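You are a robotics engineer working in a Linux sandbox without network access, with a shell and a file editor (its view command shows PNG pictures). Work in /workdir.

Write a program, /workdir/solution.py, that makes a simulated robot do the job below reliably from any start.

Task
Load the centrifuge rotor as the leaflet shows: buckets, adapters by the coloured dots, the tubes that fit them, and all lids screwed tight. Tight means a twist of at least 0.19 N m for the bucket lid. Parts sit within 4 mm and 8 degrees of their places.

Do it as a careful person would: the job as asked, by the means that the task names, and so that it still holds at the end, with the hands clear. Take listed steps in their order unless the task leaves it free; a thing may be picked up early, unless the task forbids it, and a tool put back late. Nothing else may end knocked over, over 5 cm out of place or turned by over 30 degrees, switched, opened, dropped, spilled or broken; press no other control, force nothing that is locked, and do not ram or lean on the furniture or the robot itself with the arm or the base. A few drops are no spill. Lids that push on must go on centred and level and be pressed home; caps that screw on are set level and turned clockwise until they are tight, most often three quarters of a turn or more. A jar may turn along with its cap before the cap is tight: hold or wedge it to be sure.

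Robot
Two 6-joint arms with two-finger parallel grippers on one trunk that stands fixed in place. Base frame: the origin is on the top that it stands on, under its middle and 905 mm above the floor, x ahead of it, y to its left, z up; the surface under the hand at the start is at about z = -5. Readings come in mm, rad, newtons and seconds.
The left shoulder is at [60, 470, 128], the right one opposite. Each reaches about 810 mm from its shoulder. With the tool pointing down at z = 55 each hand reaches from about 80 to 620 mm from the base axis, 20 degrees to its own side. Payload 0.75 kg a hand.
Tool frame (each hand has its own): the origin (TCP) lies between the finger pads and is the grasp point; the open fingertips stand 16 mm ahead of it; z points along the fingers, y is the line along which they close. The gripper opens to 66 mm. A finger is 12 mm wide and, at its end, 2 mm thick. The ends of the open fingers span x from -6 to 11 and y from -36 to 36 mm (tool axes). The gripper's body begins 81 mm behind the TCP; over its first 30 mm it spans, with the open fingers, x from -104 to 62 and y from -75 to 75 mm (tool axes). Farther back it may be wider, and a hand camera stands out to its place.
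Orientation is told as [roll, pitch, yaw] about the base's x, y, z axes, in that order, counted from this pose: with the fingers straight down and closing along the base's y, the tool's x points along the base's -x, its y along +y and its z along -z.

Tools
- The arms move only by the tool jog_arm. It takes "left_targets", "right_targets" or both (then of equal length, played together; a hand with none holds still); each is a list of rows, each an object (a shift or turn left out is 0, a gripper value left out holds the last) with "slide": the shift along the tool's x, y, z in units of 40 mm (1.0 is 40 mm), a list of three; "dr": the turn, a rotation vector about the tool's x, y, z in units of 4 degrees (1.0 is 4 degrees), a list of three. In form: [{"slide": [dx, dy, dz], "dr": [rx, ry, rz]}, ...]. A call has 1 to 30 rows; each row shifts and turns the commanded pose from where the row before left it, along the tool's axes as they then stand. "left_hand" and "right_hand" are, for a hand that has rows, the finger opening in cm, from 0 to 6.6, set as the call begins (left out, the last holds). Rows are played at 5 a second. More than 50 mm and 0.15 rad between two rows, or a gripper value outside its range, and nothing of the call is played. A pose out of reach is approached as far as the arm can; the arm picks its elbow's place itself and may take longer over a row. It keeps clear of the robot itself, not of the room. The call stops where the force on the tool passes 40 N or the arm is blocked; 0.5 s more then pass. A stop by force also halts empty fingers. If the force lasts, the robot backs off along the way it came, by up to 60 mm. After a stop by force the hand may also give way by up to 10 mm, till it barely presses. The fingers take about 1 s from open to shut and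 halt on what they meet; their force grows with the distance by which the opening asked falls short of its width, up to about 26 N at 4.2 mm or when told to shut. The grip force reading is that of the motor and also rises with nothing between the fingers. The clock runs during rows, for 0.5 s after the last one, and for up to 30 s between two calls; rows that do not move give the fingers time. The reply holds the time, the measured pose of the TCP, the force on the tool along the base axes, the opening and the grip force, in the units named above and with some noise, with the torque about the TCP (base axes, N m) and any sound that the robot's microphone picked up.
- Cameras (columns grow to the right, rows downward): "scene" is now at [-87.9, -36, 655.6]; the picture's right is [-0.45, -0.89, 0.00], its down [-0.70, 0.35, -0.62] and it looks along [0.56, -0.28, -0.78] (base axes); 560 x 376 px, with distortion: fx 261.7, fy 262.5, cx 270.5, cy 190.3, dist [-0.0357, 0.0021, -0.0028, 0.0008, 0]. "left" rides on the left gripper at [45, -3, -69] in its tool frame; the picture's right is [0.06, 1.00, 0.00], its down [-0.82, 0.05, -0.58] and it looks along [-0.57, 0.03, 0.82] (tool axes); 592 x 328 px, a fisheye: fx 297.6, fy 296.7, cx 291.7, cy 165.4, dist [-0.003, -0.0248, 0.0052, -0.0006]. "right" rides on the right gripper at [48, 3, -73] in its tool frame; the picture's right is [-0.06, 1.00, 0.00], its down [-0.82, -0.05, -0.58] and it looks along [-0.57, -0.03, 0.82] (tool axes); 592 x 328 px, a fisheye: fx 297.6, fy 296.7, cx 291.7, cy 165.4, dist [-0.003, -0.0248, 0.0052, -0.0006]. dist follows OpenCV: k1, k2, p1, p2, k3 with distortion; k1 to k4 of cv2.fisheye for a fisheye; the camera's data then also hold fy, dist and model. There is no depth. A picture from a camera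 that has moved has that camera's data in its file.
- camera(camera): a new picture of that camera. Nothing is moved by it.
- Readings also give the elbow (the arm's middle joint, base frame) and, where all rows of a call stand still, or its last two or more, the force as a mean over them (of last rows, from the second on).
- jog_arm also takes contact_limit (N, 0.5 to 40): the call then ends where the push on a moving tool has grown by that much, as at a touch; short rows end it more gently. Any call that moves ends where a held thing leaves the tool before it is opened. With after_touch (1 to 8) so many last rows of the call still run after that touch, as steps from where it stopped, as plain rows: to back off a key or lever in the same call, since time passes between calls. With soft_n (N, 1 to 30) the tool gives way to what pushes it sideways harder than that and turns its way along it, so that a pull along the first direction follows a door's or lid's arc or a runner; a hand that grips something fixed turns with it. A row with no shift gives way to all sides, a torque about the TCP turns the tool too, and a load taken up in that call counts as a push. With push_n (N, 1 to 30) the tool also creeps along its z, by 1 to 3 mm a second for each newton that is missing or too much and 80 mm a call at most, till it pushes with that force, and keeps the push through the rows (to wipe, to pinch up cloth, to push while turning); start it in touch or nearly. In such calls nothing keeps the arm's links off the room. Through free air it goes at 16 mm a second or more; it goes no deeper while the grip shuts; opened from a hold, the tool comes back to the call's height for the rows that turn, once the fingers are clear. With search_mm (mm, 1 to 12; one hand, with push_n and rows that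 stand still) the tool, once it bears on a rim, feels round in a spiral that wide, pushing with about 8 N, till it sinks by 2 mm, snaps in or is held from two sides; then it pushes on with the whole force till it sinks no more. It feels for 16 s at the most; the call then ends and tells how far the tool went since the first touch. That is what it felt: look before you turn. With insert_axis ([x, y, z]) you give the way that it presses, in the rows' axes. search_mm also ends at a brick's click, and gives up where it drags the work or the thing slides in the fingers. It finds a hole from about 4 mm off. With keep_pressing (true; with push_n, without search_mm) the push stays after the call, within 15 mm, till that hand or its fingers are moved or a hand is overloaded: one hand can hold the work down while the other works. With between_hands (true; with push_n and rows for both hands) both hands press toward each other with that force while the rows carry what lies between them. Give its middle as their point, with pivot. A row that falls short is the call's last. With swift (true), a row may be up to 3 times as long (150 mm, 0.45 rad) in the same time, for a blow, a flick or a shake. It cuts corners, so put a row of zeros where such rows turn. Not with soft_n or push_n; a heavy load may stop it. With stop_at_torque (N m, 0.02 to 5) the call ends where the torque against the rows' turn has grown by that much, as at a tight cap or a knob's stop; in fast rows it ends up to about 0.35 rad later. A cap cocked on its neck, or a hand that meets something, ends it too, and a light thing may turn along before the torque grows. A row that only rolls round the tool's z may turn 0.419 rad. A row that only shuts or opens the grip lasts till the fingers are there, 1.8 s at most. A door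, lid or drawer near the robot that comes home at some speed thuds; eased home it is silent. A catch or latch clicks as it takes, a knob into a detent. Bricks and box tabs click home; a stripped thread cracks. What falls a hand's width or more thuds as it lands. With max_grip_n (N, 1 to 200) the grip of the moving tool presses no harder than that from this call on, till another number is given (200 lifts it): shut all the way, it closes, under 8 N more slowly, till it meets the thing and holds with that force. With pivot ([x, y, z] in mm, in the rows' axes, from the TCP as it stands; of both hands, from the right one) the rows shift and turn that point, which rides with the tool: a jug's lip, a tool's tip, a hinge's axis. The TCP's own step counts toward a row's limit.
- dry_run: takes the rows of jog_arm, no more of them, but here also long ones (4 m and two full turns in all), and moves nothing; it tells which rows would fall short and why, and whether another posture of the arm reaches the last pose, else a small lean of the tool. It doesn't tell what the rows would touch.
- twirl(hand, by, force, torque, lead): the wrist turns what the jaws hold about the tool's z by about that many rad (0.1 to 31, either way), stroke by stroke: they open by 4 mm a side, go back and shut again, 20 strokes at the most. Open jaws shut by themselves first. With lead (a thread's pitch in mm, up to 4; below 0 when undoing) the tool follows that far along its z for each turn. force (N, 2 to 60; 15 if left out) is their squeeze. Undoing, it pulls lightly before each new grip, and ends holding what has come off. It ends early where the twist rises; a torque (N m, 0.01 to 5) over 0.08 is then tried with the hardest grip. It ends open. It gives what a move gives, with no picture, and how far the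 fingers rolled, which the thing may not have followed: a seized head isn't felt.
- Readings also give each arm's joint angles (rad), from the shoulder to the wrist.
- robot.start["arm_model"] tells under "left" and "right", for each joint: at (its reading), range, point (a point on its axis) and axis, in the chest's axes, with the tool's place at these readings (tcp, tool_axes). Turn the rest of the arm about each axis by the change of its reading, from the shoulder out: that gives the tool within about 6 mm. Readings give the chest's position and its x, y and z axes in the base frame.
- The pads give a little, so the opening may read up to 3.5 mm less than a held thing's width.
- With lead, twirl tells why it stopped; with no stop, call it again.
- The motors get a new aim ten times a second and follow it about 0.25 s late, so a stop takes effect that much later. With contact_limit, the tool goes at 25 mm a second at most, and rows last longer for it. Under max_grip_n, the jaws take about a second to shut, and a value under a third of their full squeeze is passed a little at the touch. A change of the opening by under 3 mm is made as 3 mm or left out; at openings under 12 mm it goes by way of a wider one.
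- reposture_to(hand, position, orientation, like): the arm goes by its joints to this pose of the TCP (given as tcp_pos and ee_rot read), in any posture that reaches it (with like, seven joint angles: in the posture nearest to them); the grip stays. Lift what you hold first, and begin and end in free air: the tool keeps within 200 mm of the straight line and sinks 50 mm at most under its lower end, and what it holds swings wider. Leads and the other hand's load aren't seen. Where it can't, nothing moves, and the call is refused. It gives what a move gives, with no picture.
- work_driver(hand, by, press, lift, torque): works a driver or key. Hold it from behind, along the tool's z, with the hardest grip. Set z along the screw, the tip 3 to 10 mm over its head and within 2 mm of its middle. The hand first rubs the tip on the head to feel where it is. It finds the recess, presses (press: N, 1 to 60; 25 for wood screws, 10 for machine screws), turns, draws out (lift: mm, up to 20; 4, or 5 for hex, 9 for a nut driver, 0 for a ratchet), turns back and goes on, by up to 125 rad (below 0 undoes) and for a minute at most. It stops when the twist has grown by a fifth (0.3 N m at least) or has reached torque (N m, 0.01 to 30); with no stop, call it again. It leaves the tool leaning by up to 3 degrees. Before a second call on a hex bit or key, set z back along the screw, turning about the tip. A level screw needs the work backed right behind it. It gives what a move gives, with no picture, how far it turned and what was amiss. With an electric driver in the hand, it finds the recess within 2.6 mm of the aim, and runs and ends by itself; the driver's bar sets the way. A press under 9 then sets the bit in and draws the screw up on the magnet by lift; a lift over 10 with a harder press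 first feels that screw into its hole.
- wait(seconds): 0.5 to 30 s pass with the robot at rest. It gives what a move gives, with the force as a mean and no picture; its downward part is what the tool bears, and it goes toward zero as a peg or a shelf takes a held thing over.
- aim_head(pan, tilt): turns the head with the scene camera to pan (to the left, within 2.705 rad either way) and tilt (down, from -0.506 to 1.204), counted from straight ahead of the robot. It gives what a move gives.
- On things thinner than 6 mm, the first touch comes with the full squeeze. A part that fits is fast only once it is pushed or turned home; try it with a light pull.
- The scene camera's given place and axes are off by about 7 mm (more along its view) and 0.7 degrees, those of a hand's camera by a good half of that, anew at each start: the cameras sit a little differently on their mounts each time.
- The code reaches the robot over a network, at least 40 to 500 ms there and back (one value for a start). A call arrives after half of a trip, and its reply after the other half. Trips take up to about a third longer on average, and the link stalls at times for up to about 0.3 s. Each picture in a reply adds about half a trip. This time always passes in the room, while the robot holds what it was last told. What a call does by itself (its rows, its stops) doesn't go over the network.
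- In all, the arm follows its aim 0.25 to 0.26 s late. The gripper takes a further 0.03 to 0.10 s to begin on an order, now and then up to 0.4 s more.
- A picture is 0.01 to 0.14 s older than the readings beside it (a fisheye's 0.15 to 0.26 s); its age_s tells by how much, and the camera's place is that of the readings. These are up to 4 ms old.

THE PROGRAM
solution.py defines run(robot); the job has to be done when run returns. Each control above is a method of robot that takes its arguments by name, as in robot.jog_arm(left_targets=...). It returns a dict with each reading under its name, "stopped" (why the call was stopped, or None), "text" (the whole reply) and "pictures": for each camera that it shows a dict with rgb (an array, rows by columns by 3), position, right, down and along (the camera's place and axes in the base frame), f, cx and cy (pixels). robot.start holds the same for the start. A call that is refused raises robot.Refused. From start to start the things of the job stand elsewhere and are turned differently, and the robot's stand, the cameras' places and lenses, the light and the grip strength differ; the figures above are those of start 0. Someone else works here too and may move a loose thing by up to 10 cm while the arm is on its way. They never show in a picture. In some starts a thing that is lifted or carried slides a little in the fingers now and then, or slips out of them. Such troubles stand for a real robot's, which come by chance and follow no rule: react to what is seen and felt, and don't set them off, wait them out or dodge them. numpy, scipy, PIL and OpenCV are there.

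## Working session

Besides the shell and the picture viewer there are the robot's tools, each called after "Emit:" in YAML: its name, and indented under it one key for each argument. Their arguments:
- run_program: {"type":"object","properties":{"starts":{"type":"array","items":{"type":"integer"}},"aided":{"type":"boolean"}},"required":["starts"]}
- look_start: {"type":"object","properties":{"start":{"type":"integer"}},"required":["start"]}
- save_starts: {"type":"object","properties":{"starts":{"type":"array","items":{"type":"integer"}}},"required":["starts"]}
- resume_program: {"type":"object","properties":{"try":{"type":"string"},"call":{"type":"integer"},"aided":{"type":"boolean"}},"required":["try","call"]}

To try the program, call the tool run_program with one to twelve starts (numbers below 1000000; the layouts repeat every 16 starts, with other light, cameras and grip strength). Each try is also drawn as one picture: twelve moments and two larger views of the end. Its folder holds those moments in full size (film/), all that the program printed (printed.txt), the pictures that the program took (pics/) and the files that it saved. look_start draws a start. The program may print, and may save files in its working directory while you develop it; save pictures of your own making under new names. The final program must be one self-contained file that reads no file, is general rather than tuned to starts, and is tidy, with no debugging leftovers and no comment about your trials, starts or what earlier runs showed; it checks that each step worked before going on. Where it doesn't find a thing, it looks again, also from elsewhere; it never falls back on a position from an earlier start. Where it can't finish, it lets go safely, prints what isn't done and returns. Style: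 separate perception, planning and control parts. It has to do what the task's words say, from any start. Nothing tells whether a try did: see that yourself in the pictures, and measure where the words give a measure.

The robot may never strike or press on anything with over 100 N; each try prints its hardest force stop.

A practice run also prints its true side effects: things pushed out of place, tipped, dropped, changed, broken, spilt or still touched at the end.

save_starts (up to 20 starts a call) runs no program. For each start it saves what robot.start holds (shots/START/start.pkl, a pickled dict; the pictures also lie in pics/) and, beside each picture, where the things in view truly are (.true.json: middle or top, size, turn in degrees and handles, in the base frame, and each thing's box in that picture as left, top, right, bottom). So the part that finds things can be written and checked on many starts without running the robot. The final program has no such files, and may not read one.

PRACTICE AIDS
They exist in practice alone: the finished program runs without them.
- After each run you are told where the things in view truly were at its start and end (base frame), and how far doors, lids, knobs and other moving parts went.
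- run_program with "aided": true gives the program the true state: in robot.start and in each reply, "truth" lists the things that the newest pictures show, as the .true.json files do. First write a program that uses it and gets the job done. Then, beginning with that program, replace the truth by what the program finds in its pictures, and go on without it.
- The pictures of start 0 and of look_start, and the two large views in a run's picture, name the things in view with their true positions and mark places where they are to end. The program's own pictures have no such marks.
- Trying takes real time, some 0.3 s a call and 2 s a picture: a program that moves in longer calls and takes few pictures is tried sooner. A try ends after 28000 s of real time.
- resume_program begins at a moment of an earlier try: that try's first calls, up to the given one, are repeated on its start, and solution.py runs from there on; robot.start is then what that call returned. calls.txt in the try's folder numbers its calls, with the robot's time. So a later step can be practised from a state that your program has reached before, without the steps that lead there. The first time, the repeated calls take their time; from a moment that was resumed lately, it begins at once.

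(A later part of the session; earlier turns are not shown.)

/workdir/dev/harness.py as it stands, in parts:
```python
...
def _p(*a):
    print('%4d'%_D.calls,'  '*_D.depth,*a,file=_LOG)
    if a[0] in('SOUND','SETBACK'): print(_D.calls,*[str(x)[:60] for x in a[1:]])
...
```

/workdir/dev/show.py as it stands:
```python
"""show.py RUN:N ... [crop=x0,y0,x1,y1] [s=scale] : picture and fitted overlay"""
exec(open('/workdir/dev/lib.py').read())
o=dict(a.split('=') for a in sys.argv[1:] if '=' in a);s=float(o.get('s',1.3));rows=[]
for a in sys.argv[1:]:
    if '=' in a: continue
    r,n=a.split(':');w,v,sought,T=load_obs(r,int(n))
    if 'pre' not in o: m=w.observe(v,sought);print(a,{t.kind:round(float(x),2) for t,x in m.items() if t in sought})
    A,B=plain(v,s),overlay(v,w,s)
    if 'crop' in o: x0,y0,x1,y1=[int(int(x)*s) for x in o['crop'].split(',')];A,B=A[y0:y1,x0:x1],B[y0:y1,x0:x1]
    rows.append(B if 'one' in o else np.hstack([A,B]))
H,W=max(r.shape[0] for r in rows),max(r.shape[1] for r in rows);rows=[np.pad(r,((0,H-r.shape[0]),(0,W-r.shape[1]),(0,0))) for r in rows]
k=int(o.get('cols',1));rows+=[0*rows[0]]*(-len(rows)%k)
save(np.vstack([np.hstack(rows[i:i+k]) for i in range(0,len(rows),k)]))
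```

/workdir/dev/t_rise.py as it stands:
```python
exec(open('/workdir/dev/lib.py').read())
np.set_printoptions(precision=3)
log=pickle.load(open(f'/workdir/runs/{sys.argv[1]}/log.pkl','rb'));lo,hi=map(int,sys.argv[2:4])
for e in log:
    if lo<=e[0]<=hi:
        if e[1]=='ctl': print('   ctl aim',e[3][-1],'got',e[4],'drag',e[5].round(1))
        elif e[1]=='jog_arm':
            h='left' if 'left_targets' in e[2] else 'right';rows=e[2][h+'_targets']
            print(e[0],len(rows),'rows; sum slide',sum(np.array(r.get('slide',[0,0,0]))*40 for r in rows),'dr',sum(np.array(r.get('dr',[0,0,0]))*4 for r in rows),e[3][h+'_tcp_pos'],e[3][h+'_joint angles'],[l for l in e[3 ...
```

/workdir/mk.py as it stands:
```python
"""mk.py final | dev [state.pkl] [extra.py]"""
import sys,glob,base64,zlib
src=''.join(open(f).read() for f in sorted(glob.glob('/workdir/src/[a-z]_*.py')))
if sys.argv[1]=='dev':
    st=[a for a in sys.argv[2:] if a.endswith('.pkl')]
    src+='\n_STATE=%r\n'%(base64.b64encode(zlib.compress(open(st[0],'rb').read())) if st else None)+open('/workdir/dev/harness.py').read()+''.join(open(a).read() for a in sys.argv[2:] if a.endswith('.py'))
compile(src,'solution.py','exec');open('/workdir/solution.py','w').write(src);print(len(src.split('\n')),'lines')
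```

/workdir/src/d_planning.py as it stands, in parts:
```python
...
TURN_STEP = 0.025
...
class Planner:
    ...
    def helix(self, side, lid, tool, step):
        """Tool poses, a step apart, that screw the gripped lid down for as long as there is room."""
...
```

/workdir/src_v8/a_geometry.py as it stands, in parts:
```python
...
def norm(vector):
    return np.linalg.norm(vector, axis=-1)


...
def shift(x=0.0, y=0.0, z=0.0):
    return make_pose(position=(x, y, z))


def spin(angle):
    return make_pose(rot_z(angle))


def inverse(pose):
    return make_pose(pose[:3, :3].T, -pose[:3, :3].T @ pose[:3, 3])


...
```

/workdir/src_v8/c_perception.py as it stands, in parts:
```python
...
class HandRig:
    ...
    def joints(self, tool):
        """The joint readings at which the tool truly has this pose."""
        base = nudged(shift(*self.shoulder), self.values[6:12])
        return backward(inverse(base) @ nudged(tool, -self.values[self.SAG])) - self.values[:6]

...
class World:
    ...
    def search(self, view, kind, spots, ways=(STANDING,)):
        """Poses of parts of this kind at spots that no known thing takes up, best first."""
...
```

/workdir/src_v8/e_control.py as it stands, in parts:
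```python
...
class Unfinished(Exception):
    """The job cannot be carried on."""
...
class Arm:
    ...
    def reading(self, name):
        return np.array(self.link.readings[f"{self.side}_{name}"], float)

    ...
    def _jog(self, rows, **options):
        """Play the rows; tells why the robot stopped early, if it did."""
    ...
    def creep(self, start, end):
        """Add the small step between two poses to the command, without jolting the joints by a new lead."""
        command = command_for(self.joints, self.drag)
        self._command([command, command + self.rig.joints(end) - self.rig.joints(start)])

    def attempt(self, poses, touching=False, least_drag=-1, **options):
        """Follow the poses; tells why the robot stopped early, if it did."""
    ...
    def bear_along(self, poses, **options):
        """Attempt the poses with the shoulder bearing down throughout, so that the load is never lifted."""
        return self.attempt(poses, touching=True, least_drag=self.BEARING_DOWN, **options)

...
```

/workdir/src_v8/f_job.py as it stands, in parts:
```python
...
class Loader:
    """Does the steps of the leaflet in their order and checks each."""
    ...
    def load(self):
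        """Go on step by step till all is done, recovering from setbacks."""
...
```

```bash
cd /workdir; awk '$1>=570 && $1<=624' runs/026_start136/trace.txt | grep -v "slot [yws]\|slot blue" | cut -c1-175
```

```text
 570      go l 4 [260.9 294.6  86.3] err [-0.7 -0.9 -0.4] [ 0.2  0.1 -0.5] q6 5 F [-0.8 -0.7  4.4] Tz 0.05 w 65.5
 571      obs 180 ro 0.89 li* 0.75 sag [ 0.  0. -0.]
 571          lid moved [ 0.   0.1 -0. ] [ 0. -0. -0.] at [264.2 293.   -0.4] 
 572      go l 7 [264.2 293.6  53. ] err [0.6 0.1 0.2] [-0.1  0.1 -0.1] q6 5 F [-0.5 -0.9  5.1] Tz -0.06 w 65.5
 574      go l 4 [264.5 293.1  77.3] err [ 0.4 -0.5 -0.5] [-0.1 -0.1  0. ] q6 5 F [ 1.2 -1.7 -9.5] Tz 0.00 w 56.0 foot 24.1 
 575      obs 181 ro 0.89 li* 0.76 sag [-0.   0.  -0.1]
 575          lid moved [-0.2 -0.2  0.5] [0.1 0.4 0. ] at [264.8 292.4  24.6] 
 575    > insert
 576      go l 18 [270.8 -18.4 205.9] err [-2.1  0.9 -0.1] [ 0.2 -0.1 -0.1] q6 -25 F [-5.4 13.9 -4.4] Tz -0.06 w 56.0 foot 153.3 
 577      obs 182 ro 0.93 li 0.60 li* 0.58 sag [-0.  -0.3  0.1]
 577          lid moved [ 0.6 -0.9  0. ] [-0.4 -0.8 -0.1] at [272.1 -19.8 153.3] 
 578      go l 5 [271.8 -20.1 186.7] err [-1.2 -1.   3.5] [-0.5 -0.1 -0. ] q6 -25 F [  8.4 -23.4   6.2] Tz 0.04 w 56.0 foot 134.0 
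 579      go l 1 [273.9 -18.1 180.1] err [ 0.9  1.  -3.1] [ 0.4 -0.1  0.2] q6 -25 F [-3.8  8.7 -2.3] Tz -0.03 w 56.0 foot 127.3 
 580      go l 4 [273.7 -18.4 164.1] err [ 0.7  0.7 -0.6] [ 0.2 -0.2  0.2] q6 -25 F [  6.5 -15.5   1.7] Tz -0.03 w 56.0 foot 111.3 
 580      > line_up
 581        go l 2 [273.9 -18.9 155.4] err [0.9 0.3 0.2] [ 0.2 -0.1  0.1] q6 -25 F [ 10.3 -24.1   4.3] Tz -0.04 w 56.0 foot 102.6 
 582        obs 183 ro 1.00 li 0.40 li* 0.56 sag [ 0.  -0.4  0.1]
 582            lid moved [ 0.2 -0.2  0.1] [-0.2 -0.5 -0. ] at [274.8 -19.5 102.7] 
 583        go l 2 [272.1 -19.5 143.5] err [-1.1 -0.5 -2.2] [-0.1  0.1  0.1] q6 -25 F [  6.8 -18.2   3.5] Tz 0.04 w 56.0 foot 90.8 
 584        go l 4 [273.1 -19.2 165. ] err [-0.1 -0.3  0.4] [ 0.1  0.  -0.4] q6 -24 F [-8.8 20.2 -7.1] Tz 0.02 w 56.0 foot 112.3 
 585        go l 2 [273.8 -19.3 155. ] err [ 0.6 -0.3 -0.1] [ 0.2  0.1 -0. ] q6 -24 F [  9.6 -24.3   4.6] Tz -0.00 w 56.0 foot 102.3 
 586        obs 184 ro 1.00 li 0.40 li* 0.58 sag [-0.1 -0.3 -0.1]
 586            lid moved [-0.2 -0.  -0.2] [-0.4 -0.3 -0. ] at [273.8 -19.7 102.1] 
 587        go l 2 [273.  -20.  144.6] err [-0.3 -0.9 -1.1] [-0.2 -0.1 -0. ] q6 -25 F [ 0.  -1.8  5.1] Tz 0.04 w 56.0 foot 91.8 
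 588      go l 2 [274.6 -18.8 138.5] err [1.2 0.4 1.3] [-0.2 -0.1 -0. ] q6 -24 F [  6.  -14.4  13.8] Tz 0.01 w 56.0 foot 85.7 
 589      go l 1 [274.2 -18.9 138.5] err [0.9 0.3 3.3] [-0.3 -0.4 -0. ] q6 -24 F [ 3.2 -3.4 13.9] Tz -0.05 w 56.0 foot 85.7 
 589      > screw
 590        go l 26 [273.9 -18.7 137.5] err [-0.7  0.6  2.4] [-0.2  0.3  0.2] q6 89 F [-1.8  5.4  5.1] Tz 0.07 w 56.0 foot 84.7 
 591        go l 19 [274.2 -19.9 136.6] err [-0.1 -0.4  2.2] [ 0.  -0.2  0.3] q6 169 F [ 2.3 -3.4 10.5] Tz 0.07 w 56.0 foot 83.8 
 591        turned 193 False
 593      go l 6 [275.1 -22.2 182.4] err [-1.   0.2  2.5] [-0.1 -0.  -0.2] q6 169 F [-8.8 20.4 -8.6] Tz 0.04 w 66.1
 593      > inspect_slot
 594        obs 185 ro 1.00 li 0.51 li* 0.62 sag [ 0.  -0.1  0. ]
 594            lid moved [0.6 1.  0.2] [ 1.3  1.2 -0.2] at [274.1 -18.5  84. ] 
 594        slot bucket [ 1.3 -1.  11.7] 
 594        slot lid [-0.1 -0.8 83.7] 
 594  > advance t=1192 wall 1684
 595    obs 186 ro 0.97 li 0.51 li 0.42 li 0.34 sag []
 595    > tighten
 597      go l 50 [275.8 -21.  183.1] err [-0.1 -0.2  0.9] [-0.3 -0.1 -0. ] q6 -160 F [ 11.3 -26.1   8.4] Tz 0.02 w 66.1
 597      > inspect_slot
 598        obs 187 ro 0.98 li 0.42 li* 0.48 sag [ 0. -0.  0.]
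 598            lid moved [0.1 0.2 0.2] [ 0.2 -0.4 -0.1] at [274.  -18.5  84.2] 
 598        slot bucket [ 1.1 -1.2 11.8] 
 598        slot lid [-0.  -0.9 83.9] 
 599      go l 5 [273.5 -20.7 164.4] err [-1.4 -0.2  2. ] [-0.3 -0.1 -0. ] q6 -160 F [ 3.1 -6.3 -2. ] Tz -0.06 w 66.1
 600      go l 6 [273.7 -20.1 137.8] err [-0.9 -0.2  0.4] [0.1 0.1 0. ] q6 -160 F [ 10.9 -25.8   4. ] Tz 0.06 w 66.1
 601      > screw
 602        go l 26 [272.8 -19.7 136.6] err [-1.   0.2  0.9] [0.4 0.2 0.1] q6 -49 F [ 2.2 -4.4 15.5] Tz 0.04 w 55.3 foot 83.2 
 603        go l 26 [274.9 -19.7 135.7] err [1.1 0.1 1. ] [0.3 0.3 0.8] q6 63 F [-2.7  7.5  2.4] Tz 0.04 w 55.3 foot 82.3 
 604        go l 24 [274.1 -21.3 134.5] err [ 0.2 -1.5  0.6] [0.1 0.1 0.6] q6 166 F [-3.   5.6  2.2] Tz 0.13 w 55.3 foot 81.1 
 604        turned 520 False
 606      go l 6 [275.7 -22.1 181.1] err [0.  0.2 3.1] [ 0.2 -0.1  0.3] q6 165 F [-9.8 20.9 -7.2] Tz -0.02 w 66.1
 606      > inspect_slot
 607        NOTE reconsidered lid [-0.8 -0.1  1.5] [ 2.2  1.5 -0. ]
 607        obs 188 ro 1.00 li 0.47 li* 0.63 sag [-0.  -0.   0.1]
 607            lid moved [-0.3 -0.   0.1] [0.  0.3 0.2] at [272.8 -19.5  82.8] 
 607        slot bucket [ 4.8 -1.2 13.5] 
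 607        slot lid [ 0.1  0.7 82.5] 
 607  > advance t=1233 wall 1755
 608    obs 189 ro 0.97 li 0.51 li 0.45 li 0.35 sag []
 608    > tighten
 610      go l 48 [274.6 -23.7 190.8] err [-0.9 -0.4  9.9] [-0.7 -0.5 -0.1] q6 -150 F [-2.5  5.1 -5.7] Tz -0.01 w 66.1
 610      > inspect_slot
 611        obs 190 ro 0.98 li 0.44 li* 0.73 sag [-0.   0.   0.1]
 611            lid moved [-0.2 -0.1  0.1] [-0.2 -0.9 -0.2] at [272.4 -19.6  82.8] 
 611        slot bucket [ 4.2 -0.9 13.5] 
 611        slot lid [ 0.5  1.3 82.5] 
 612      go l 6 [273.2 -22.7 151.5] err [-0.3 -0.4 -9.5] [ 0.6  0.4 -0. ] q6 -150 F [ 13.  -28.    5.7] Tz -0.07 w 66.1
 613      go l 4 [272.7 -22.  131.6] err [-0.4 -0.5 -4.4] [ 0.6  0.5 -0. ] q6 -150 F [ 11.2 -27.2   4.8] Tz -0.02 w 66.1
 614      go l 1 [274.4 -21.7 134.5] err [ 1.3 -0.3 -1.5] [ 0.2 -0.3 -0. ] q6 -150 F [ 11.2 -24.8   4.6] Tz -0.04 w 66.1
 615      > screw
 616        STOPPED row 20   the held thing left the tool; the commanded pose 
 616        go l 26 [265.1 -25.2 130.5] err [-8.8 -3.7 -2.3] [-0.1  1.2 27.2] q6 -66 F [-3.5  3.4 -1.8] Tz 0.02 w 0.0 foot 78.5 
 616        turned 604 False
 618      go l 6 [263.7 -25.4 187.9] err [-0.3  0.1 12.6] [-1.3 -0.9  0. ] q6 -66 F [-8.  23.1 -8.8] Tz 0.02 w 65.8
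 618      > inspect_slot
 619        obs 191 ro 0.69 li 0.56 li 0.40 li 0.57 li* 0.17 sag [-0.1  0.1  0.1]
 619            lid moved [ 0.3 -0.2 -0. ] [ 0.  0. -0.] at [273.1 -20.2  82.1] 
 619        slot bucket [ 4.2 -0.9 13.5] 
 619        slot lid [ 0.1  1.3 81.8] 
 619  > advance t=1265 wall 1800
 620    obs 192 ro 0.97 li 0.50 li 0.13 sag []
 620    > tighten
 621      go l 15 [273.  -20.5 183.2] err [ 0.1 -0.3  2.9] [-0.3 -0.2 -0. ] q6 -155 F [  5.7 -15.5   0.9] Tz -0.02 w 65.8
 621      > inspect_slot
 622        obs 193 ro 0.49 li 0.35 li* 0.12 sag [0.  0.  0.2]
 622            lid moved [ 0.  -0.1 -0. ] [ 0.  -0.  -0.1] at [273.  -20.3  82.1] 
 622        slot bucket [ 4.2 -0.9 13.5] 
 622        slot lid [ 0.2  1.3 81.8] 
 623      go l 5 [272.8 -20.  161.4] err [-0.1  0.3  1. ] [-0.1 -0.2  0. ] q6 -155 F [ 11.1 -26.8   6.4] Tz -0.01 w 66.1
 624      go l 6 [273.7 -20.4 159.3] err [ 0.7 -0.1 24. ] [-2.4 -1.2  0.2] q6 -155 F [  7.4 -15.7  16.9] Tz -0.01 w 65.8
 624      SETBACK the fingers do not get round the lid
 624  > recover
```

```bash
cd /workdir && awk '$1>=655 && $1<=687' runs/026_start120/trace.txt | grep -v "slot [yws]\|slot blue" | cut -c1-165; python3 dev/t_rise.py 026_start136 614 617 | cut -c1-300; python3 dev/show.py 026_start136:190 026_start136:191 026_start136:193 026_start136:192 s=1.2 one=1 cols=2
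```

```text
 656      go l 6 [277.5 -21.2 183. ] err [0.9 1.3 1.5] [-0.1 -0.1 -0. ] q6 168 F [-10.4  22.4  -8.3] Tz -0.00 w 65.9
 656      > inspect_slot
 657        obs 209 ro 1.00 li 0.55 li* 0.60 sag [-0.  -0.1  0.2]
 657            lid moved [0.7 0.4 0. ] [-0.1 -0.2 -0.1] at [275.2 -21.6  83.6] 
 657        slot bucket [-0.9  0.1 11.4] 
 657        slot lid [-0.8  0.7 83.2] 
 657  > advance t=1382 wall 1903
 658    obs 210 ro 0.89 li 0.42 li 0.54 li 0.34 sag []
 658    > tighten
 660      go l 48 [273.6 -21.8 187.2] err [-1.1 -0.   5.4] [-0.2  0.  -0.3] q6 -147 F [ 10.9 -23.3   6.3] Tz -0.02 w 65.9
 660      > inspect_slot
 661        obs 211 ro 0.96 li 0.41 li* 0.57 sag [-0. -0. -0.]
 661            lid moved [0.4 0.5 0.1] [ 0.4  0.1 -0.2] at [275.5 -21.4  83.8] 
 661        slot bucket [-0.5 -0.2 11.6] 
 661        slot lid [-0.8  0.6 83.4] 
 662      go l 6 [276.8 -22.  158.9] err [ 1.4 -0.1 -3.1] [ 0.  -0.2  0. ] q6 -147 F [ 10.2 -25.8   5.2] Tz -0.00 w 65.9
 663      go l 5 [274.7 -22.  134.3] err [-0.7 -0.3 -2.7] [0.3 0.1 0.1] q6 -147 F [ 11.8 -24.4   4. ] Tz -0.02 w 65.9
 664      > screw
 665        go l 26 [274.2 -21.8 133.4] err [ 0.2 -0.4 -1.6] [0.2 0.1 0.3] q6 -36 F [-7.7 18.7  1.6] Tz 0.07 w 55.8 foot 80.2 
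 666        go l 26 [276.  -22.7 132.7] err [ 1.9 -1.2 -1.4] [0.5 0.3 0.2] q6 77 F [-9.7 20.1 -3.2] Tz 0.07 w 55.8 foot 79.5 
 667        go l 21 [274.9 -23.2 132. ] err [ 0.9 -1.7 -1.3] [ 0.5 -0.   0.8] q6 166 F [-9.1 20.4 -4.3] Tz 0.18 w 55.8 foot 78.9 
 668        go l 1 [274.9 -23.2 131.8] err [ 0.9 -1.7 -1.5] [ 0.5 -0.   0.7] q6 169 F [  6.2 -14.3  17.1] Tz 0.18 w 55.8 foot 78.7 
 668        turned 521 False
 670      go l 6 [276.  -25.3 175.9] err [ 1.  -1.3 -1. ] [ 0.2 -0.1 -0.1] q6 169 F [-11.3  23.   -8. ] Tz -0.02 w 65.5
 670      > inspect_slot
 671        obs 212 ro 1.00 li 0.57 li* 0.59 sag [-0.  -0.   0.1]
 671            lid moved [-0.3  0.1  0.1] [0.2 0.7 0.1] at [274.8 -21.2  81.2] 
 671        slot bucket [-0.  -0.1 11.6] 
 671        slot lid [-0.1  1.  80.8] 
 671  > advance t=1424 wall 1971
 672    obs 213 ro 0.94 li 0.55 li 0.34 sag []
 672    > tighten
 674      go l 50 [276.4 -20.9 182. ] err [0.6 0.7 2.7] [-0.  -0.1  0.2] q6 -161 F [-2.4  4.4 -6.8] Tz -0.02 w 65.5
 674      > inspect_slot
 675        obs 214 ro 1.00 li 0.47 li* 0.51 sag [-0.   0.  -0.2]
 675            lid moved [-0.  -0.1  0.1] [ 0.2  0.  -0.2] at [274.6 -21.5  81.3] 
 675        slot bucket [ 0.2  0.1 11.7] 
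 675        slot lid [ 0.1  1.3 80.9] 
 676      go l 5 [276.1 -23.3 160.8] err [ 0.5 -1.4  1.3] [-0.2 -0.1 -0.1] q6 -161 F [ 10.8 -23.9   7.1] Tz 0.06 w 65.5
 677      go l 6 [275.7 -21.3 131.6] err [ 0.5  0.4 -2.9] [ 0.3  0.1 -0.1] q6 -161 F [ 10.4 -23.8   3.6] Tz -0.02 w 65.5
 678      > screw
 679        STOPPED row 24   the held thing left the tool; the commanded pose 
 679        go l 26 [264.2 -25.2 124.3] err [-12.3  -3.3  -5.5] [ 0.6  0.8 10.6] q6 -61 F [0.  0.9 0.3] Tz 0.00 w 0.0 foot 73.8 
 679        turned 622 False
 681      go l 6 [265.2 -27.5 183.2] err [ 1.1 -1.  13.8] [-1.3 -0.5  0.1] q6 -61 F [-9.2 23.  -9. ] Tz 0.04 w 65.5
 681      > inspect_slot
 682        obs 215 ro 0.68 li 0.35 li 0.58 li 0.53 li* 0.07 sag [-0.  0. -0.]
 682            lid moved [-0.1 -0.3  0. ] [0.  0.  0.2] at [275.1 -22.   80.4] 
 682        slot bucket [ 0.2  0.1 11.7] 
 682        slot lid [-0.4  1.1 80. ] 
 682  > advance t=1454 wall 2014
 683    obs 216 ro 0.93 li 0.54 li 0.09 sag []
 683    > tighten
 684      go l 15 [275.1 -21.8 184. ] err [0.  0.2 5.4] [-0.8 -0.3  0.1] q6 -150 F [ 10.7 -25.8   7.6] Tz -0.03 w 65.5
 684      > inspect_slot
 685        obs 217 ro 0.48 li 0.40 li* 0.08 sag [-0.1  0.   0.1]
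 685            lid moved [ 0.3 -0.1 -0. ] [ 0. -0. -0.] at [275.4 -22.1  80.4] 
 685        slot bucket [ 0.2  0.1 11.7] 
 685        slot lid [-0.4  1.1 80. ] 
 686      go l 6 [274.7 -21.5 164.3] err [-0.6  0.5  5.7] [-0.6 -0.2  0.1] q6 -150 F [  5.7 -16.3   2.3] Tz 0.01 w 65.5
 687      go l 7 [276.8 -22.6 157.8] err [ 1.4 -0.5 24.3] [-2.3 -1.4 -0.2] q6 -150 F [  6.9 -16.1  16.9] Tz 0.05 w 65.5
 687      SETBACK the fingers do not get round the lid
 687  > recover
614 3 rows; sum slide [-0.788 -0.401 -3.251] dr [ 0.512  0.465 -0.033] [273.3, -18.3, 138.8] [1.161, 0.735, 0.0, 0.745, -0.005, 1.719, 2.609] ["left joints allow a turn about the tool's z of: [5.585, -0.349]"]
   ctl aim [-1.161  0.733  0.743 -0.001  1.723 -2.611] got [-1.161  0.738  0.739  0.005  1.723 -2.611] drag [-0.3 -1.1  1.1  0.1 -1.  -0.6]
615 1 rows; sum slide [0 0 0] dr [0 0 0] [273.1, -18.3, 139.0] [1.162, 0.735, 0.0, 0.745, -0.005, 1.719, 2.611] ["left joints allow a turn about the tool's z of: [5.585, -0.349]"]
616 28 rows; sum slide [ 0.043 -0.008 30.842] dr [  2.595  -3.752 111.739] [264.1, -21.8, 134.6] [1.183, 0.688, 0.0, 0.845, -0.014, 1.628, 1.155] ["left joints allow a turn about the tool's z of: [4.189, -1.745]", 'stopped in row 20 (left hand): the held thing left the tool; the commanded pose is no
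   ctl aim [-1.171  0.667  0.871  0.031  1.602 -0.67 ] got [-1.183  0.687  0.843  0.016  1.629 -1.157] drag [0.  1.2 0.9 0.  0.  0. ]
617 1 rows; sum slide [0 0 0] dr [0 0 0] [263.8, -22.0, 134.5] [1.183, 0.688, 0.0, 0.845, -0.014, 1.627, 1.155] ["left joints allow a turn about the tool's z of: [4.189, -1.745]"]
026_start136:190 {'lid': 0.73}
026_start136:191 {'lid': 0.17}
026_start136:193 {'lid': 0.12}
026_start136:192 {}
```

View /tmp/o.png

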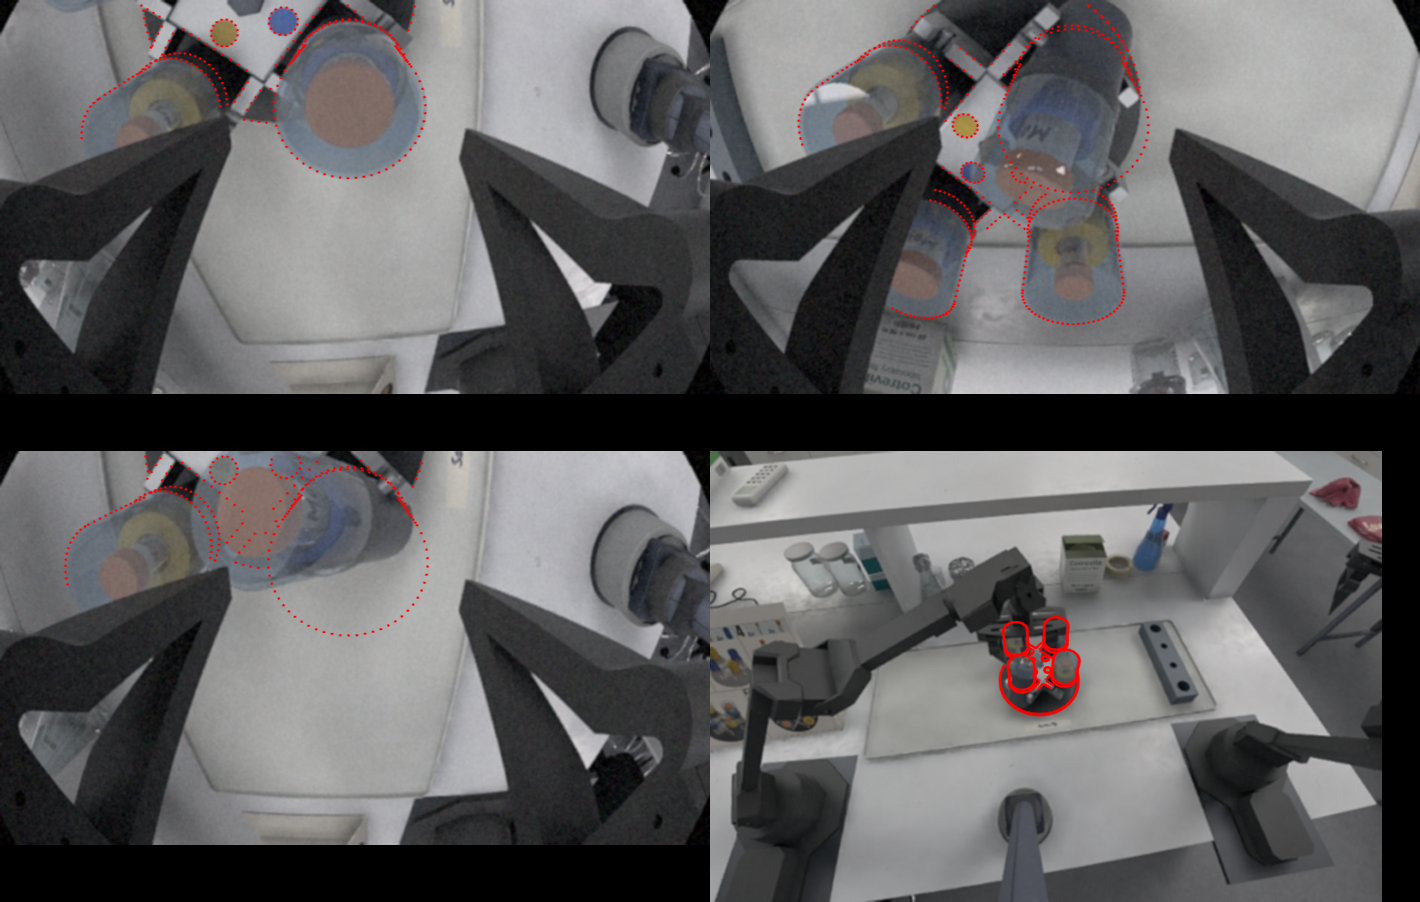

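```bash
cd /workdir && cat > dev/t_late.py <<'E'
import re,glob,pickle,numpy as np,sys
from scipy.spatial.transform import Rotation as Ro
R=[];P=[]
for f in sorted(glob.glob('/workdir/runs/0[1-9]*_start*/trace.txt')):
    run=f.split('/')[3]
    if run<(sys.argv[1] if len(sys.argv)>1 else '016'): continue
    try: log=pickle.load(open(f.replace('trace.txt','log.pkl'),'rb'))
    except Exception as e: continue
    J={e[0]:e for e in log if e[1]=='jog_arm'}
    for l in open(f):
        if '> screw' in l: c0=int(l.split()[0])
        elif m:=re.search(r'^\s*(\d+)\s+turned (\d+) (\w+)',l):
            c1=int(m[1])
            if c0 not in J: continue
            h='left' if 'left_targets' in J[c0][2] else 'right'
            y=-np.degrees(np.unwrap([J[c][3][h+'_ee_rot'][2] for c in range(c0,c1+1)]));y+=int(m[2])-y[-1]
            T=[J[c][3][h+'_wrist_torque'][2] for c in range(c0,c1+1)]
            for i,c in enumerate(range(c0+1,c1+1)):
                if not J[c][3]['stopped']: P.append((y[i+1],T[i+1],'stop_at_torque' in J[c][2]))
                if 'stop_at_torque' in J[c][2]: R.append((y[i],y[i+1],run,c,i,T[i],T[i+1],str(J[c][3]['stopped'])[11:50],y[-1],c1-c))
for r in sorted(R)[-22:]: print('%.0f -> %.0f %s call %d nth %d T %.2f -> %.2f %s | end %.0f after %d more'%r)
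S=np.array([r[1] for r in R if 'torque' in r[7]]);print('stops at',len(S),np.percentile(S,[0,1,5,50,95,100]).round())
P=np.array(P)
for lo,hi in ((0,400),(400,480),(480,500),(500,510),(510,520),(520,530),(530,540)):
    k=(P[:,0]>=lo)&(P[:,0]<hi)&(P[:,2]>0)
    if k.any(): print(lo,hi,k.sum(),np.percentile(P[k,1],[0,5,50,95,100]).round(2))
E
python3 dev/t_late.py
```

```text
509 -> 534 026_start120 call 458 nth 0 T 0.04 -> -0.06 row 8 (right hand): the torque grew by  | end 537 after 4 more
509 -> 533 024_start104 call 467 nth 0 T -0.02 -> -0.06 row 7 (right hand): the torque grew by  | end 537 after 4 more
509 -> 528 023_start72 call 433 nth 0 T -0.02 -> -0.10 row 5 (right hand): the torque grew by  | end 539 after 9 more
509 -> 534 026_start136 call 432 nth 0 T 0.03 -> -0.14 row 7 (right hand): the torque grew by  | end 536 after 3 more
509 -> 531 021_start8 call 521 nth 0 T -0.02 -> -0.06 row 6 (right hand): the torque grew by  | end 539 after 7 more
510 -> 536 018_start8 call 583 nth 0 T 0.05 -> -0.14 row 8 (right hand): the torque grew by  | end 539 after 4 more
510 -> 532 024_start88 call 396 nth 0 T 0.00 -> -0.03 row 7 (right hand): the torque grew by  | end 539 after 6 more
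514 -> 531 024_start102 call 449 nth 0 T -0.01 -> -0.02 row 5 (right hand): the torque grew by  | end 533 after 3 more
518 -> 521 026_start120 call 668 nth 3 T 0.18 -> 0.18  | end 521 after 0 more
519 -> 604 026_start136 call 616 nth 0 T -0.02 -> 0.02 row 20 (left hand): the held thing left | end 604 after 0 more
521 -> 622 026_start120 call 679 nth 0 T 0.10 -> 0.00 row 24 (left hand): the held thing left | end 622 after 0 more
522 -> 633 016_start8 call 700 nth 0 T 0.05 -> 0.14  | end 656 after 2 more
523 -> 532 024_start104 call 652 nth 0 T -0.04 -> -0.03 row 3 (left hand): the torque grew by t | end 536 after 4 more
524 -> 623 024_start85 call 442 nth 2 T 0.08 -> 0.08  | end 623 after 0 more
526 -> 533 021_start8 call 657 nth 0 T 0.01 -> -0.06 row 3 (left hand): the torque grew by t | end 537 after 4 more
526 -> 533 019_start54 call 461 nth 0 T 0.02 -> -0.06 row 3 (right hand): the torque grew by  | end 536 after 3 more
537 -> 544 018_start8 call 655 nth 0 T 0.00 -> 0.06 row 3 (left hand): the torque grew by t | end 544 after 1 more
538 -> 541 024_start88 call 576 nth 0 T 0.02 -> -0.34 row 3 (left hand): the torque grew by t | end 544 after 4 more
539 -> 543 023_start72 call 641 nth 0 T -0.05 -> -0.33 row 3 (left hand): the torque grew by t | end 546 after 5 more
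594 -> 645 021_start10 call 697 nth 0 T 0.00 -> -0.06 row 14 (left hand): the torque grew by  | end 647 after 2 more
626 -> 698 024_start85 call 453 nth 0 T -0.01 -> -0.12 row 18 (right hand): the torque grew by | end 699 after 2 more
633 -> 656 016_start8 call 701 nth 1 T 0.14 -> 0.05 row 7 (left hand): the torque grew by t | end 656 after 1 more
stops at 338 [ 16. 414. 529. 535. 545. 698.]
0 400 1316 [-0.04  0.02  0.08  0.14  0.21]
400 480 218 [0.   0.02 0.07 0.13 0.15]
480 500 115 [-0.02  0.03  0.07  0.13  0.16]
500 510 8 [0.05 0.05 0.08 0.11 0.11]
510 520 2 [0.08 0.08 0.13 0.18 0.18]
520 530 7 [0.06 0.07 0.18 0.25 0.25]
530 540 1 [0.34 0.34 0.34 0.34 0.34]
```

```bash
cd /workdir && cat > dev/x_stop.py <<'E'
def _lid(L,lid):
    T=[x for x in L.link.readings['truth'] if x['name']=='bucket lid'];return min(T,key=lambda x:norm(lid.middle-x['centre']))
_TR=[(520,'bear'),(520,'old'),(520,'sep'),(520,'slow'),(520,'low'),(516,'bear'),(516,'old'),(516,'sep'),(516,'slow'),(516,'low'),(523,'bear'),(523,'old'),(523,'sep'),(523,'slow'),(511,'bear'),(511,'slow'),(520,'bear'),(520,'old'),(512,'creep'),(512,'bearcreep')]
_Y=[]
def _screw(self,arm,slot,press):
    lid=arm.load;ang,mode=_TR.pop(0)
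    if not _Y: _Y.append(_lid(self,lid)['yaw'])
    at=lambda:520+(_Y[0]-_lid(self,lid)['yaw']+180)%360-180
    path=self.planner.helix(arm.side,lid,shift(z=-press)@arm.tool,TURN_STEP);a0=at();q0=arm.joints[5];d0=arm.drag[1]
    P=path[3:31:3];r=None
    if mode=='bear': r=arm.bear_along(P,stop_at_torque=.2)
    if mode=='low': r=arm.bear_along(P,stop_at_torque=.1)
    if mode=='old': r=arm.attempt(P,touching=True,stop_at_torque=.2)
    if mode=='sep': arm.bear_along(path[:1]);r=arm.bear_along(P,stop_at_torque=.2)
    if mode=='slow': r=arm.bear_along(self.planner.helix(arm.side,lid,shift(z=-press)@arm.tool,.01)[1:7]+P,stop_at_torque=.2)
    if 'creep' in mode:
        if 'bear' in mode: arm.bear_along(path[:1])
        for k in range(1,28):
            arm.creep(path[k-1],path[k]);_p('EXP   %.0f lid %.0f T %.2f Fz %.0f'%(a0+np.degrees(arm.joints[5]-q0),at(),arm.twist,arm.reading('wrist_force')[2]))
    _p('EXP',mode,'drag %.1f from %.0f lid to %.0f tool to %.0f'%(d0,a0,at(),a0+np.degrees(arm.joints[5]-q0)),str(r)[11:45],'T %.2f Fz %.0f tilt'%(arm.twist,arm.reading('wrist_force')[2]),_lid(self,lid)['tilt'],'grip',arm.reading('grasp_force'))
    if not _TR: raise Unfinished('end')
    for _ in range(3):
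        back=np.radians(at()-_TR[0][0]);axis=shift(*lid.top)
        if back>.01: arm.attempt([axis@spin(back*s)@inverse(axis)@arm.tool for s in (.25,.5,.75,1)],touching=True)
Loader.screw=_screw
E
python3 mk.py dev runs/026_start136/state/0607.pkl dev/x_stop.py
```

```text
2270 lines
```

Emit:
resume_program:
  try: "026_start136"
  call: 607
  aided: true

```text
start 136: the program ran to its end; ended at 1337 s after 65 calls; force stops 0; side effects: none; picture: runs/027_start136/film.png
truly, at the start (base frame, mm): rotor bucket middle [312.0, 104.0, 42.0], turned 2.0 degrees; tube adapter middle [267.0, -234.0, 48.0], turned -88.0 degrees; wide culture tube middle [241.0, -405.0, 64.0], turned -88.0 degrees; rotor bucket middle [308.0, 203.0, 42.0], turned 2.0 degrees; tube adapter middle [357.0, -230.0, 48.0], turned -88.0 degrees; slim culture tube middle [303.0, -402.0, 64.0], turned -88.0 degrees; rotor bucket middle [402.0, 107.0, 42.0], turned 2.0 degrees; tube adapter middle [360.0, -310.0, 48.0], turned -88.0 degrees; wide culture tube middle [427.0, -397.0, 64.0], turned -88.0 degrees; rotor bucket middle [398.0, 207.0, 42.0], turned 2.0 degrees; tube adapter middle [270.0, -314.0, 48.0], turned -88.0 degrees; slim culture tube middle [365.0, -400.0, 64.0], turned -88.0 degrees; bucket lid middle [222.0, 100.0, 34.0], turned -88.0 degrees; bucket lid middle [218.0, 195.0, 34.0], turned -88.0 degrees; bucket lid middle [259.0, 291.0, 34.0], turned -88.0 degrees; bucket lid middle [349.0, 295.0, 34.0], turned -88.0 degrees
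truly, at the end (base frame, mm): rotor bucket middle [274.0, -116.0, 54.0], turned 47.0 degrees; tube adapter middle [371.0, -110.0, 64.0], turned -88.0 degrees; wide culture tube middle [268.0, -11.0, 86.0], turned -42.0 degrees; rotor bucket middle [371.0, -111.0, 54.0], turned -43.0 degrees; tube adapter middle [366.0, -15.0, 64.0], turned -73.0 degrees; slim culture tube middle [366.0, -15.0, 82.0], turned -40.0 degrees; rotor bucket middle [272.0, -20.0, 59.0], turned 139.0 degrees; tube adapter middle [270.0, -17.0, 68.0], turned -55.0 degrees; wide culture tube middle [370.0, -110.0, 82.0], turned -84.0 degrees; rotor bucket middle [366.0, -15.0, 54.0], turned -134.0 degrees; tube adapter middle [273.0, -116.0, 64.0], turned -59.0 degrees; slim culture tube middle [274.0, -116.0, 82.0], turned -46.0 degrees; bucket lid middle [366.0, -15.0, 115.0], turned 131.0 degrees; bucket lid middle [371.0, -111.0, 115.0], turned 111.0 degrees; bucket lid middle [265.0, -4.0, 117.0], turned 96.0 degrees; bucket lid middle [274.0, -116.0, 115.0], turned 86.0 degrees
653 DROP lid from [266.8 -28.3 114.3] hand x [-0.1 -1. ]
658 there is no free way for the left arm
660 there is no free way for the left arm
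662 there is no free way for the left arm
664 there is no free way for the left arm
666 there is no free way for the left arm
668 there is no free way for the left arm
670 there is no free way for the left arm
672 there is no free way for the left arm
Not done, because there is no free way for the left arm: the lid of place 3 is not tight
calls 672 wall 1590
```

```bash
cd /workdir && grep "EXP" runs/027_start136/trace.txt | cut -c1-170; awk '/> screw/{p=1} p{print} /turned/{p=0}' runs/027_start136/trace.txt | grep -v "EXP\|> screw\|turned" | cut -c1-185; awk '$1>=655 && $1<=658' runs/027_start136/trace.txt | cut -c1-170
```

```text
 616      EXP bear drag -1.0 from 520 lid to 535 tool to 535 row 5 (left hand): the torque grew T -0.04 Fz 11 tilt 0 grip 20.7
 628      EXP old drag -0.9 from 520 lid to 531 tool to 531 row 4 (left hand): the torque grew T -0.11 Fz 11 tilt 0 grip 20.9
 640      EXP sep drag -0.8 from 520 lid to 530 tool to 529 row 3 (left hand): the torque grew T -0.10 Fz -1 tilt 0 grip 21.4
 651      EXP slow drag -1.0 from 520 lid to 543 tool to 560  T 0.66 Fz 17 tilt 0 grip 18.7
 656      go l 6 [264.9 -31.4 202.3] err [ 0.1  1.4 14.7] [-1.6 -0.6  0.2] q6 -175 F [-8.2 21.3 -8.5] Tz 0.03 w 66.1
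 656      > inspect_slot
 657        obs 12 ro 1.00 li 0.55 li* 0.31 sag [-0.2  0.1  0.2]
 657            lid moved [ 3.5 -1.7 -0.1] [1.2 1.1 0.1] at [276.7 -23.1  82.8] est-true [ 12.3 -19.7  -3.6] tilt 1.6/17 yaw 96
 657        slot bucket [ 6.7 -2.  14. ] est-true [-0.   2.6 -6. ] tilt 7.2/17 yaw -2
 657        slot blue adapter [ 6.8 -2.7 17.6] est-true [ 3.1 -0.7 -5.4] tilt 7.5/17 yaw -55
 657        slot wide tube [ 5.2 -3.2 24. ] est-true [ 6.8 -8.2 -4.8] tilt 6.8/17 yaw -42
 657        slot lid [-5.1  0.8 82.5] est-true [ 12.3 -19.7  -3.6] tilt 1.6/17 yaw 96
 657  > advance t=1320 wall 1573
 658    obs 13 ro 0.97 li 0.51 li 0.15 sag []
 658    > tighten
 658      SETBACK there is no free way for the left arm
 658  > recover
```

```bash
cd /workdir && python3 - <<'E'
import re
s=open('dev/x_stop.py').read()
s=re.sub(r'_TR=\[.*\]\n',"_TR=[(520,'pure'),(516,'pure'),(523,'pure'),(518,'pure'),(521,'pure'),(520,'slowsep'),(520,'slowpure'),(516,'slowpure'),(523,'slowpure'),(520,'pure'),(512,'pure'),(526,'pure'),(520,'slow'),(512,'bearcreep')]\n",s,1)
s=s.replace("P=path[3:31:3];r=None","P=path[3:int((548-a0)/1.43)+1:3];r=None;S=self.planner.helix(arm.side,lid,shift(z=-press)@arm.tool,.01)[1:7]")
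s=s.replace("    if 'creep' in mode:","""    if mode=='slowsep': arm.bear_along(S[:1]);arm.bear_along(S[1:3]);r=arm._jog([{'dr':[0,0,.14]}]*4+[{'dr':[0,0,1.07]}]*len(P)+[{},{}],stop_at_torque=.2);arm.drag=np.array([0,1.2,.9,0,0,0])
    if 'pure' in mode:
        j=arm._jog;arm._jog=lambda rows,**k:j([{'dr':[0,0,.25]}]+rows,**k)
        r=arm.bear_along(S*('slow' in mode)+P,stop_at_torque=.2);del arm._jog
    if 'creep' in mode:""")
open('dev/x_stop.py','w').write(s)
E
python3 mk.py dev runs/026_start136/state/0607.pkl dev/x_stop.py
```

```text
2274 lines<stdin>:3: DeprecationWarning: 'count' is passed as positional argument
```

Emit:
resume_program:
  try: "026_start136"
  call: 607
  aided: true

```text
start 136: the program ran to its end; ended at 1540 s after 190 calls; force stops 0; side effects: none; picture: runs/028_start136/film.png
truly, at the start (base frame, mm): rotor bucket middle [312.0, 104.0, 42.0], turned 2.0 degrees; tube adapter middle [267.0, -234.0, 48.0], turned -88.0 degrees; wide culture tube middle [241.0, -405.0, 64.0], turned -88.0 degrees; rotor bucket middle [308.0, 203.0, 42.0], turned 2.0 degrees; tube adapter middle [357.0, -230.0, 48.0], turned -88.0 degrees; slim culture tube middle [303.0, -402.0, 64.0], turned -88.0 degrees; rotor bucket middle [402.0, 107.0, 42.0], turned 2.0 degrees; tube adapter middle [360.0, -310.0, 48.0], turned -88.0 degrees; wide culture tube middle [427.0, -397.0, 64.0], turned -88.0 degrees; rotor bucket middle [398.0, 207.0, 42.0], turned 2.0 degrees; tube adapter middle [270.0, -314.0, 48.0], turned -88.0 degrees; slim culture tube middle [365.0, -400.0, 64.0], turned -88.0 degrees; bucket lid middle [222.0, 100.0, 34.0], turned -88.0 degrees; bucket lid middle [218.0, 195.0, 34.0], turned -88.0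 degrees; bucket lid middle [259.0, 291.0, 34.0], turned -88.0 degrees; bucket lid middle [349.0, 295.0, 34.0], turned -88.0 degrees
truly, at the end (base frame, mm): rotor bucket middle [275.0, -116.0, 54.0], turned 47.0 degrees; tube adapter middle [372.0, -111.0, 64.0], turned -88.0 degrees; wide culture tube middle [270.0, -22.0, 82.0], turned -43.0 degrees; rotor bucket middle [372.0, -111.0, 54.0], turned -43.0 degrees; tube adapter middle [366.0, -16.0, 64.0], turned -73.0 degrees; slim culture tube middle [367.0, -16.0, 82.0], turned -40.0 degrees; rotor bucket middle [270.0, -21.0, 54.0], turned 136.0 degrees; tube adapter middle [270.0, -22.0, 64.0], turned -55.0 degrees; wide culture tube middle [371.0, -110.0, 82.0], turned -84.0 degrees; rotor bucket middle [367.0, -16.0, 54.0], turned -134.0 degrees; tube adapter middle [274.0, -116.0, 64.0], turned -59.0 degrees; slim culture tube middle [274.0, -116.0, 82.0], turned -46.0 degrees; bucket lid middle [367.0, -16.0, 115.0], turned 131.0 degrees; bucket lid middle [372.0, -111.0, 115.0], turned 111.0 degrees; bucket lid middle [270.0, -21.0, 115.0], turned 94.0 degrees; bucket lid middle [275.0, -116.0, 115.0], turned 86.0 degrees
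793 end
Not done, because end: the lid of place 3 is not tight
calls 797 wall 458
```

```bash
cd /workdir && grep "EXP" runs/028_start136/trace.txt | cut -c11-150
```

```text
EXP pure drag -1.1 from 520 lid to 530 tool to 529 row 4 (left hand): the torque grew T -0.09 Fz 10 tilt 0 grip 21.4
EXP pure drag -1.0 from 516 lid to 530 tool to 530 row 5 (left hand): the torque grew T -0.06 Fz 11 tilt 0 grip 20.9
EXP pure drag -1.1 from 524 lid to 531 tool to 532 row 4 (left hand): the torque grew T -0.09 Fz 12 tilt 0 grip 20.7
EXP pure drag 1.0 from 518 lid to 530 tool to 529 row 5 (left hand): the torque grew T -0.10 Fz 3 tilt 0 grip 20.8
EXP pure drag -0.8 from 523 lid to 532 tool to 532 row 4 (left hand): the torque grew T -0.04 Fz 4 tilt 0 grip 21.3
EXP slowsep drag -1.0 from 520 lid to 531 tool to 531 row 7 (left hand): the torque grew T -0.02 Fz 12 tilt 0 grip 20.8
EXP slowpure drag -0.9 from 520 lid to 529 tool to 529 row 10 (left hand): the torque gre T -0.01 Fz 3 tilt 0 grip 20.7
EXP slowpure drag -1.1 from 516 lid to 528 tool to 528 row 11 (left hand): the torque gre T -0.13 Fz 11 tilt 0 grip 21.0
EXP slowpure drag -1.1 from 523 lid to 527 tool to 526 row 8 (left hand): the torque grew T 0.04 Fz 3 tilt 0 grip 20.6
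EXP pure drag -1.0 from 521 lid to 530 tool to 531 row 4 (left hand): the torque grew T -0.13 Fz 8 tilt 0 grip 21.4
EXP pure drag -1.0 from 513 lid to 529 tool to 529 row 6 (left hand): the torque grew T -0.16 Fz 13 tilt 0 grip 21.0
EXP pure drag -0.9 from 527 lid to 532 tool to 533 row 4 (left hand): the torque grew T -0.22 Fz 11 tilt 0 grip 20.9
EXP slow drag -1.0 from 520 lid to 543 tool to 544  T 0.50 Fz 17 tilt 0 grip 21.0
EXP   513 lid 513 T 0.05 Fz 17
EXP   514 lid 514 T 0.00 Fz 20
EXP   515 lid 515 T 0.03 Fz 17
EXP   517 lid 517 T 0.15 Fz 16
EXP   518 lid 518 T 0.12 Fz 1
EXP   520 lid 520 T 0.18 Fz 12
EXP   521 lid 521 T 0.23 Fz 17
EXP   522 lid 522 T 0.22 Fz 18
EXP   524 lid 524 T 0.20 Fz 12
EXP   525 lid 525 T 0.19 Fz 12
EXP   527 lid 527 T 0.26 Fz 14
EXP   528 lid 528 T 0.27 Fz 14
EXP   529 lid 529 T 0.33 Fz 14
EXP   531 lid 531 T 0.30 Fz 14
EXP   532 lid 532 T 0.33 Fz 14
EXP   533 lid 533 T 0.33 Fz 14
EXP   535 lid 535 T 0.38 Fz 13
EXP   536 lid 536 T 0.40 Fz 13
EXP   537 lid 537 T 0.37 Fz 13
EXP   539 lid 539 T 0.41 Fz 13
EXP   540 lid 540 T 0.39 Fz 13
EXP   542 lid 542 T 0.43 Fz 14
EXP   543 lid 543 T 0.45 Fz 12
EXP   544 lid 543 T 0.68 Fz 12
EXP   545 lid 543 T 0.73 Fz 11
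EXP   546 lid 543 T 0.73 Fz 10
EXP   547 lid 543 T 0.72 Fz 6
EXP bearcreep drag -0.9 from 512 lid to 543 tool to 547  T 0.72 Fz 6 tilt 0 grip 21.2
```

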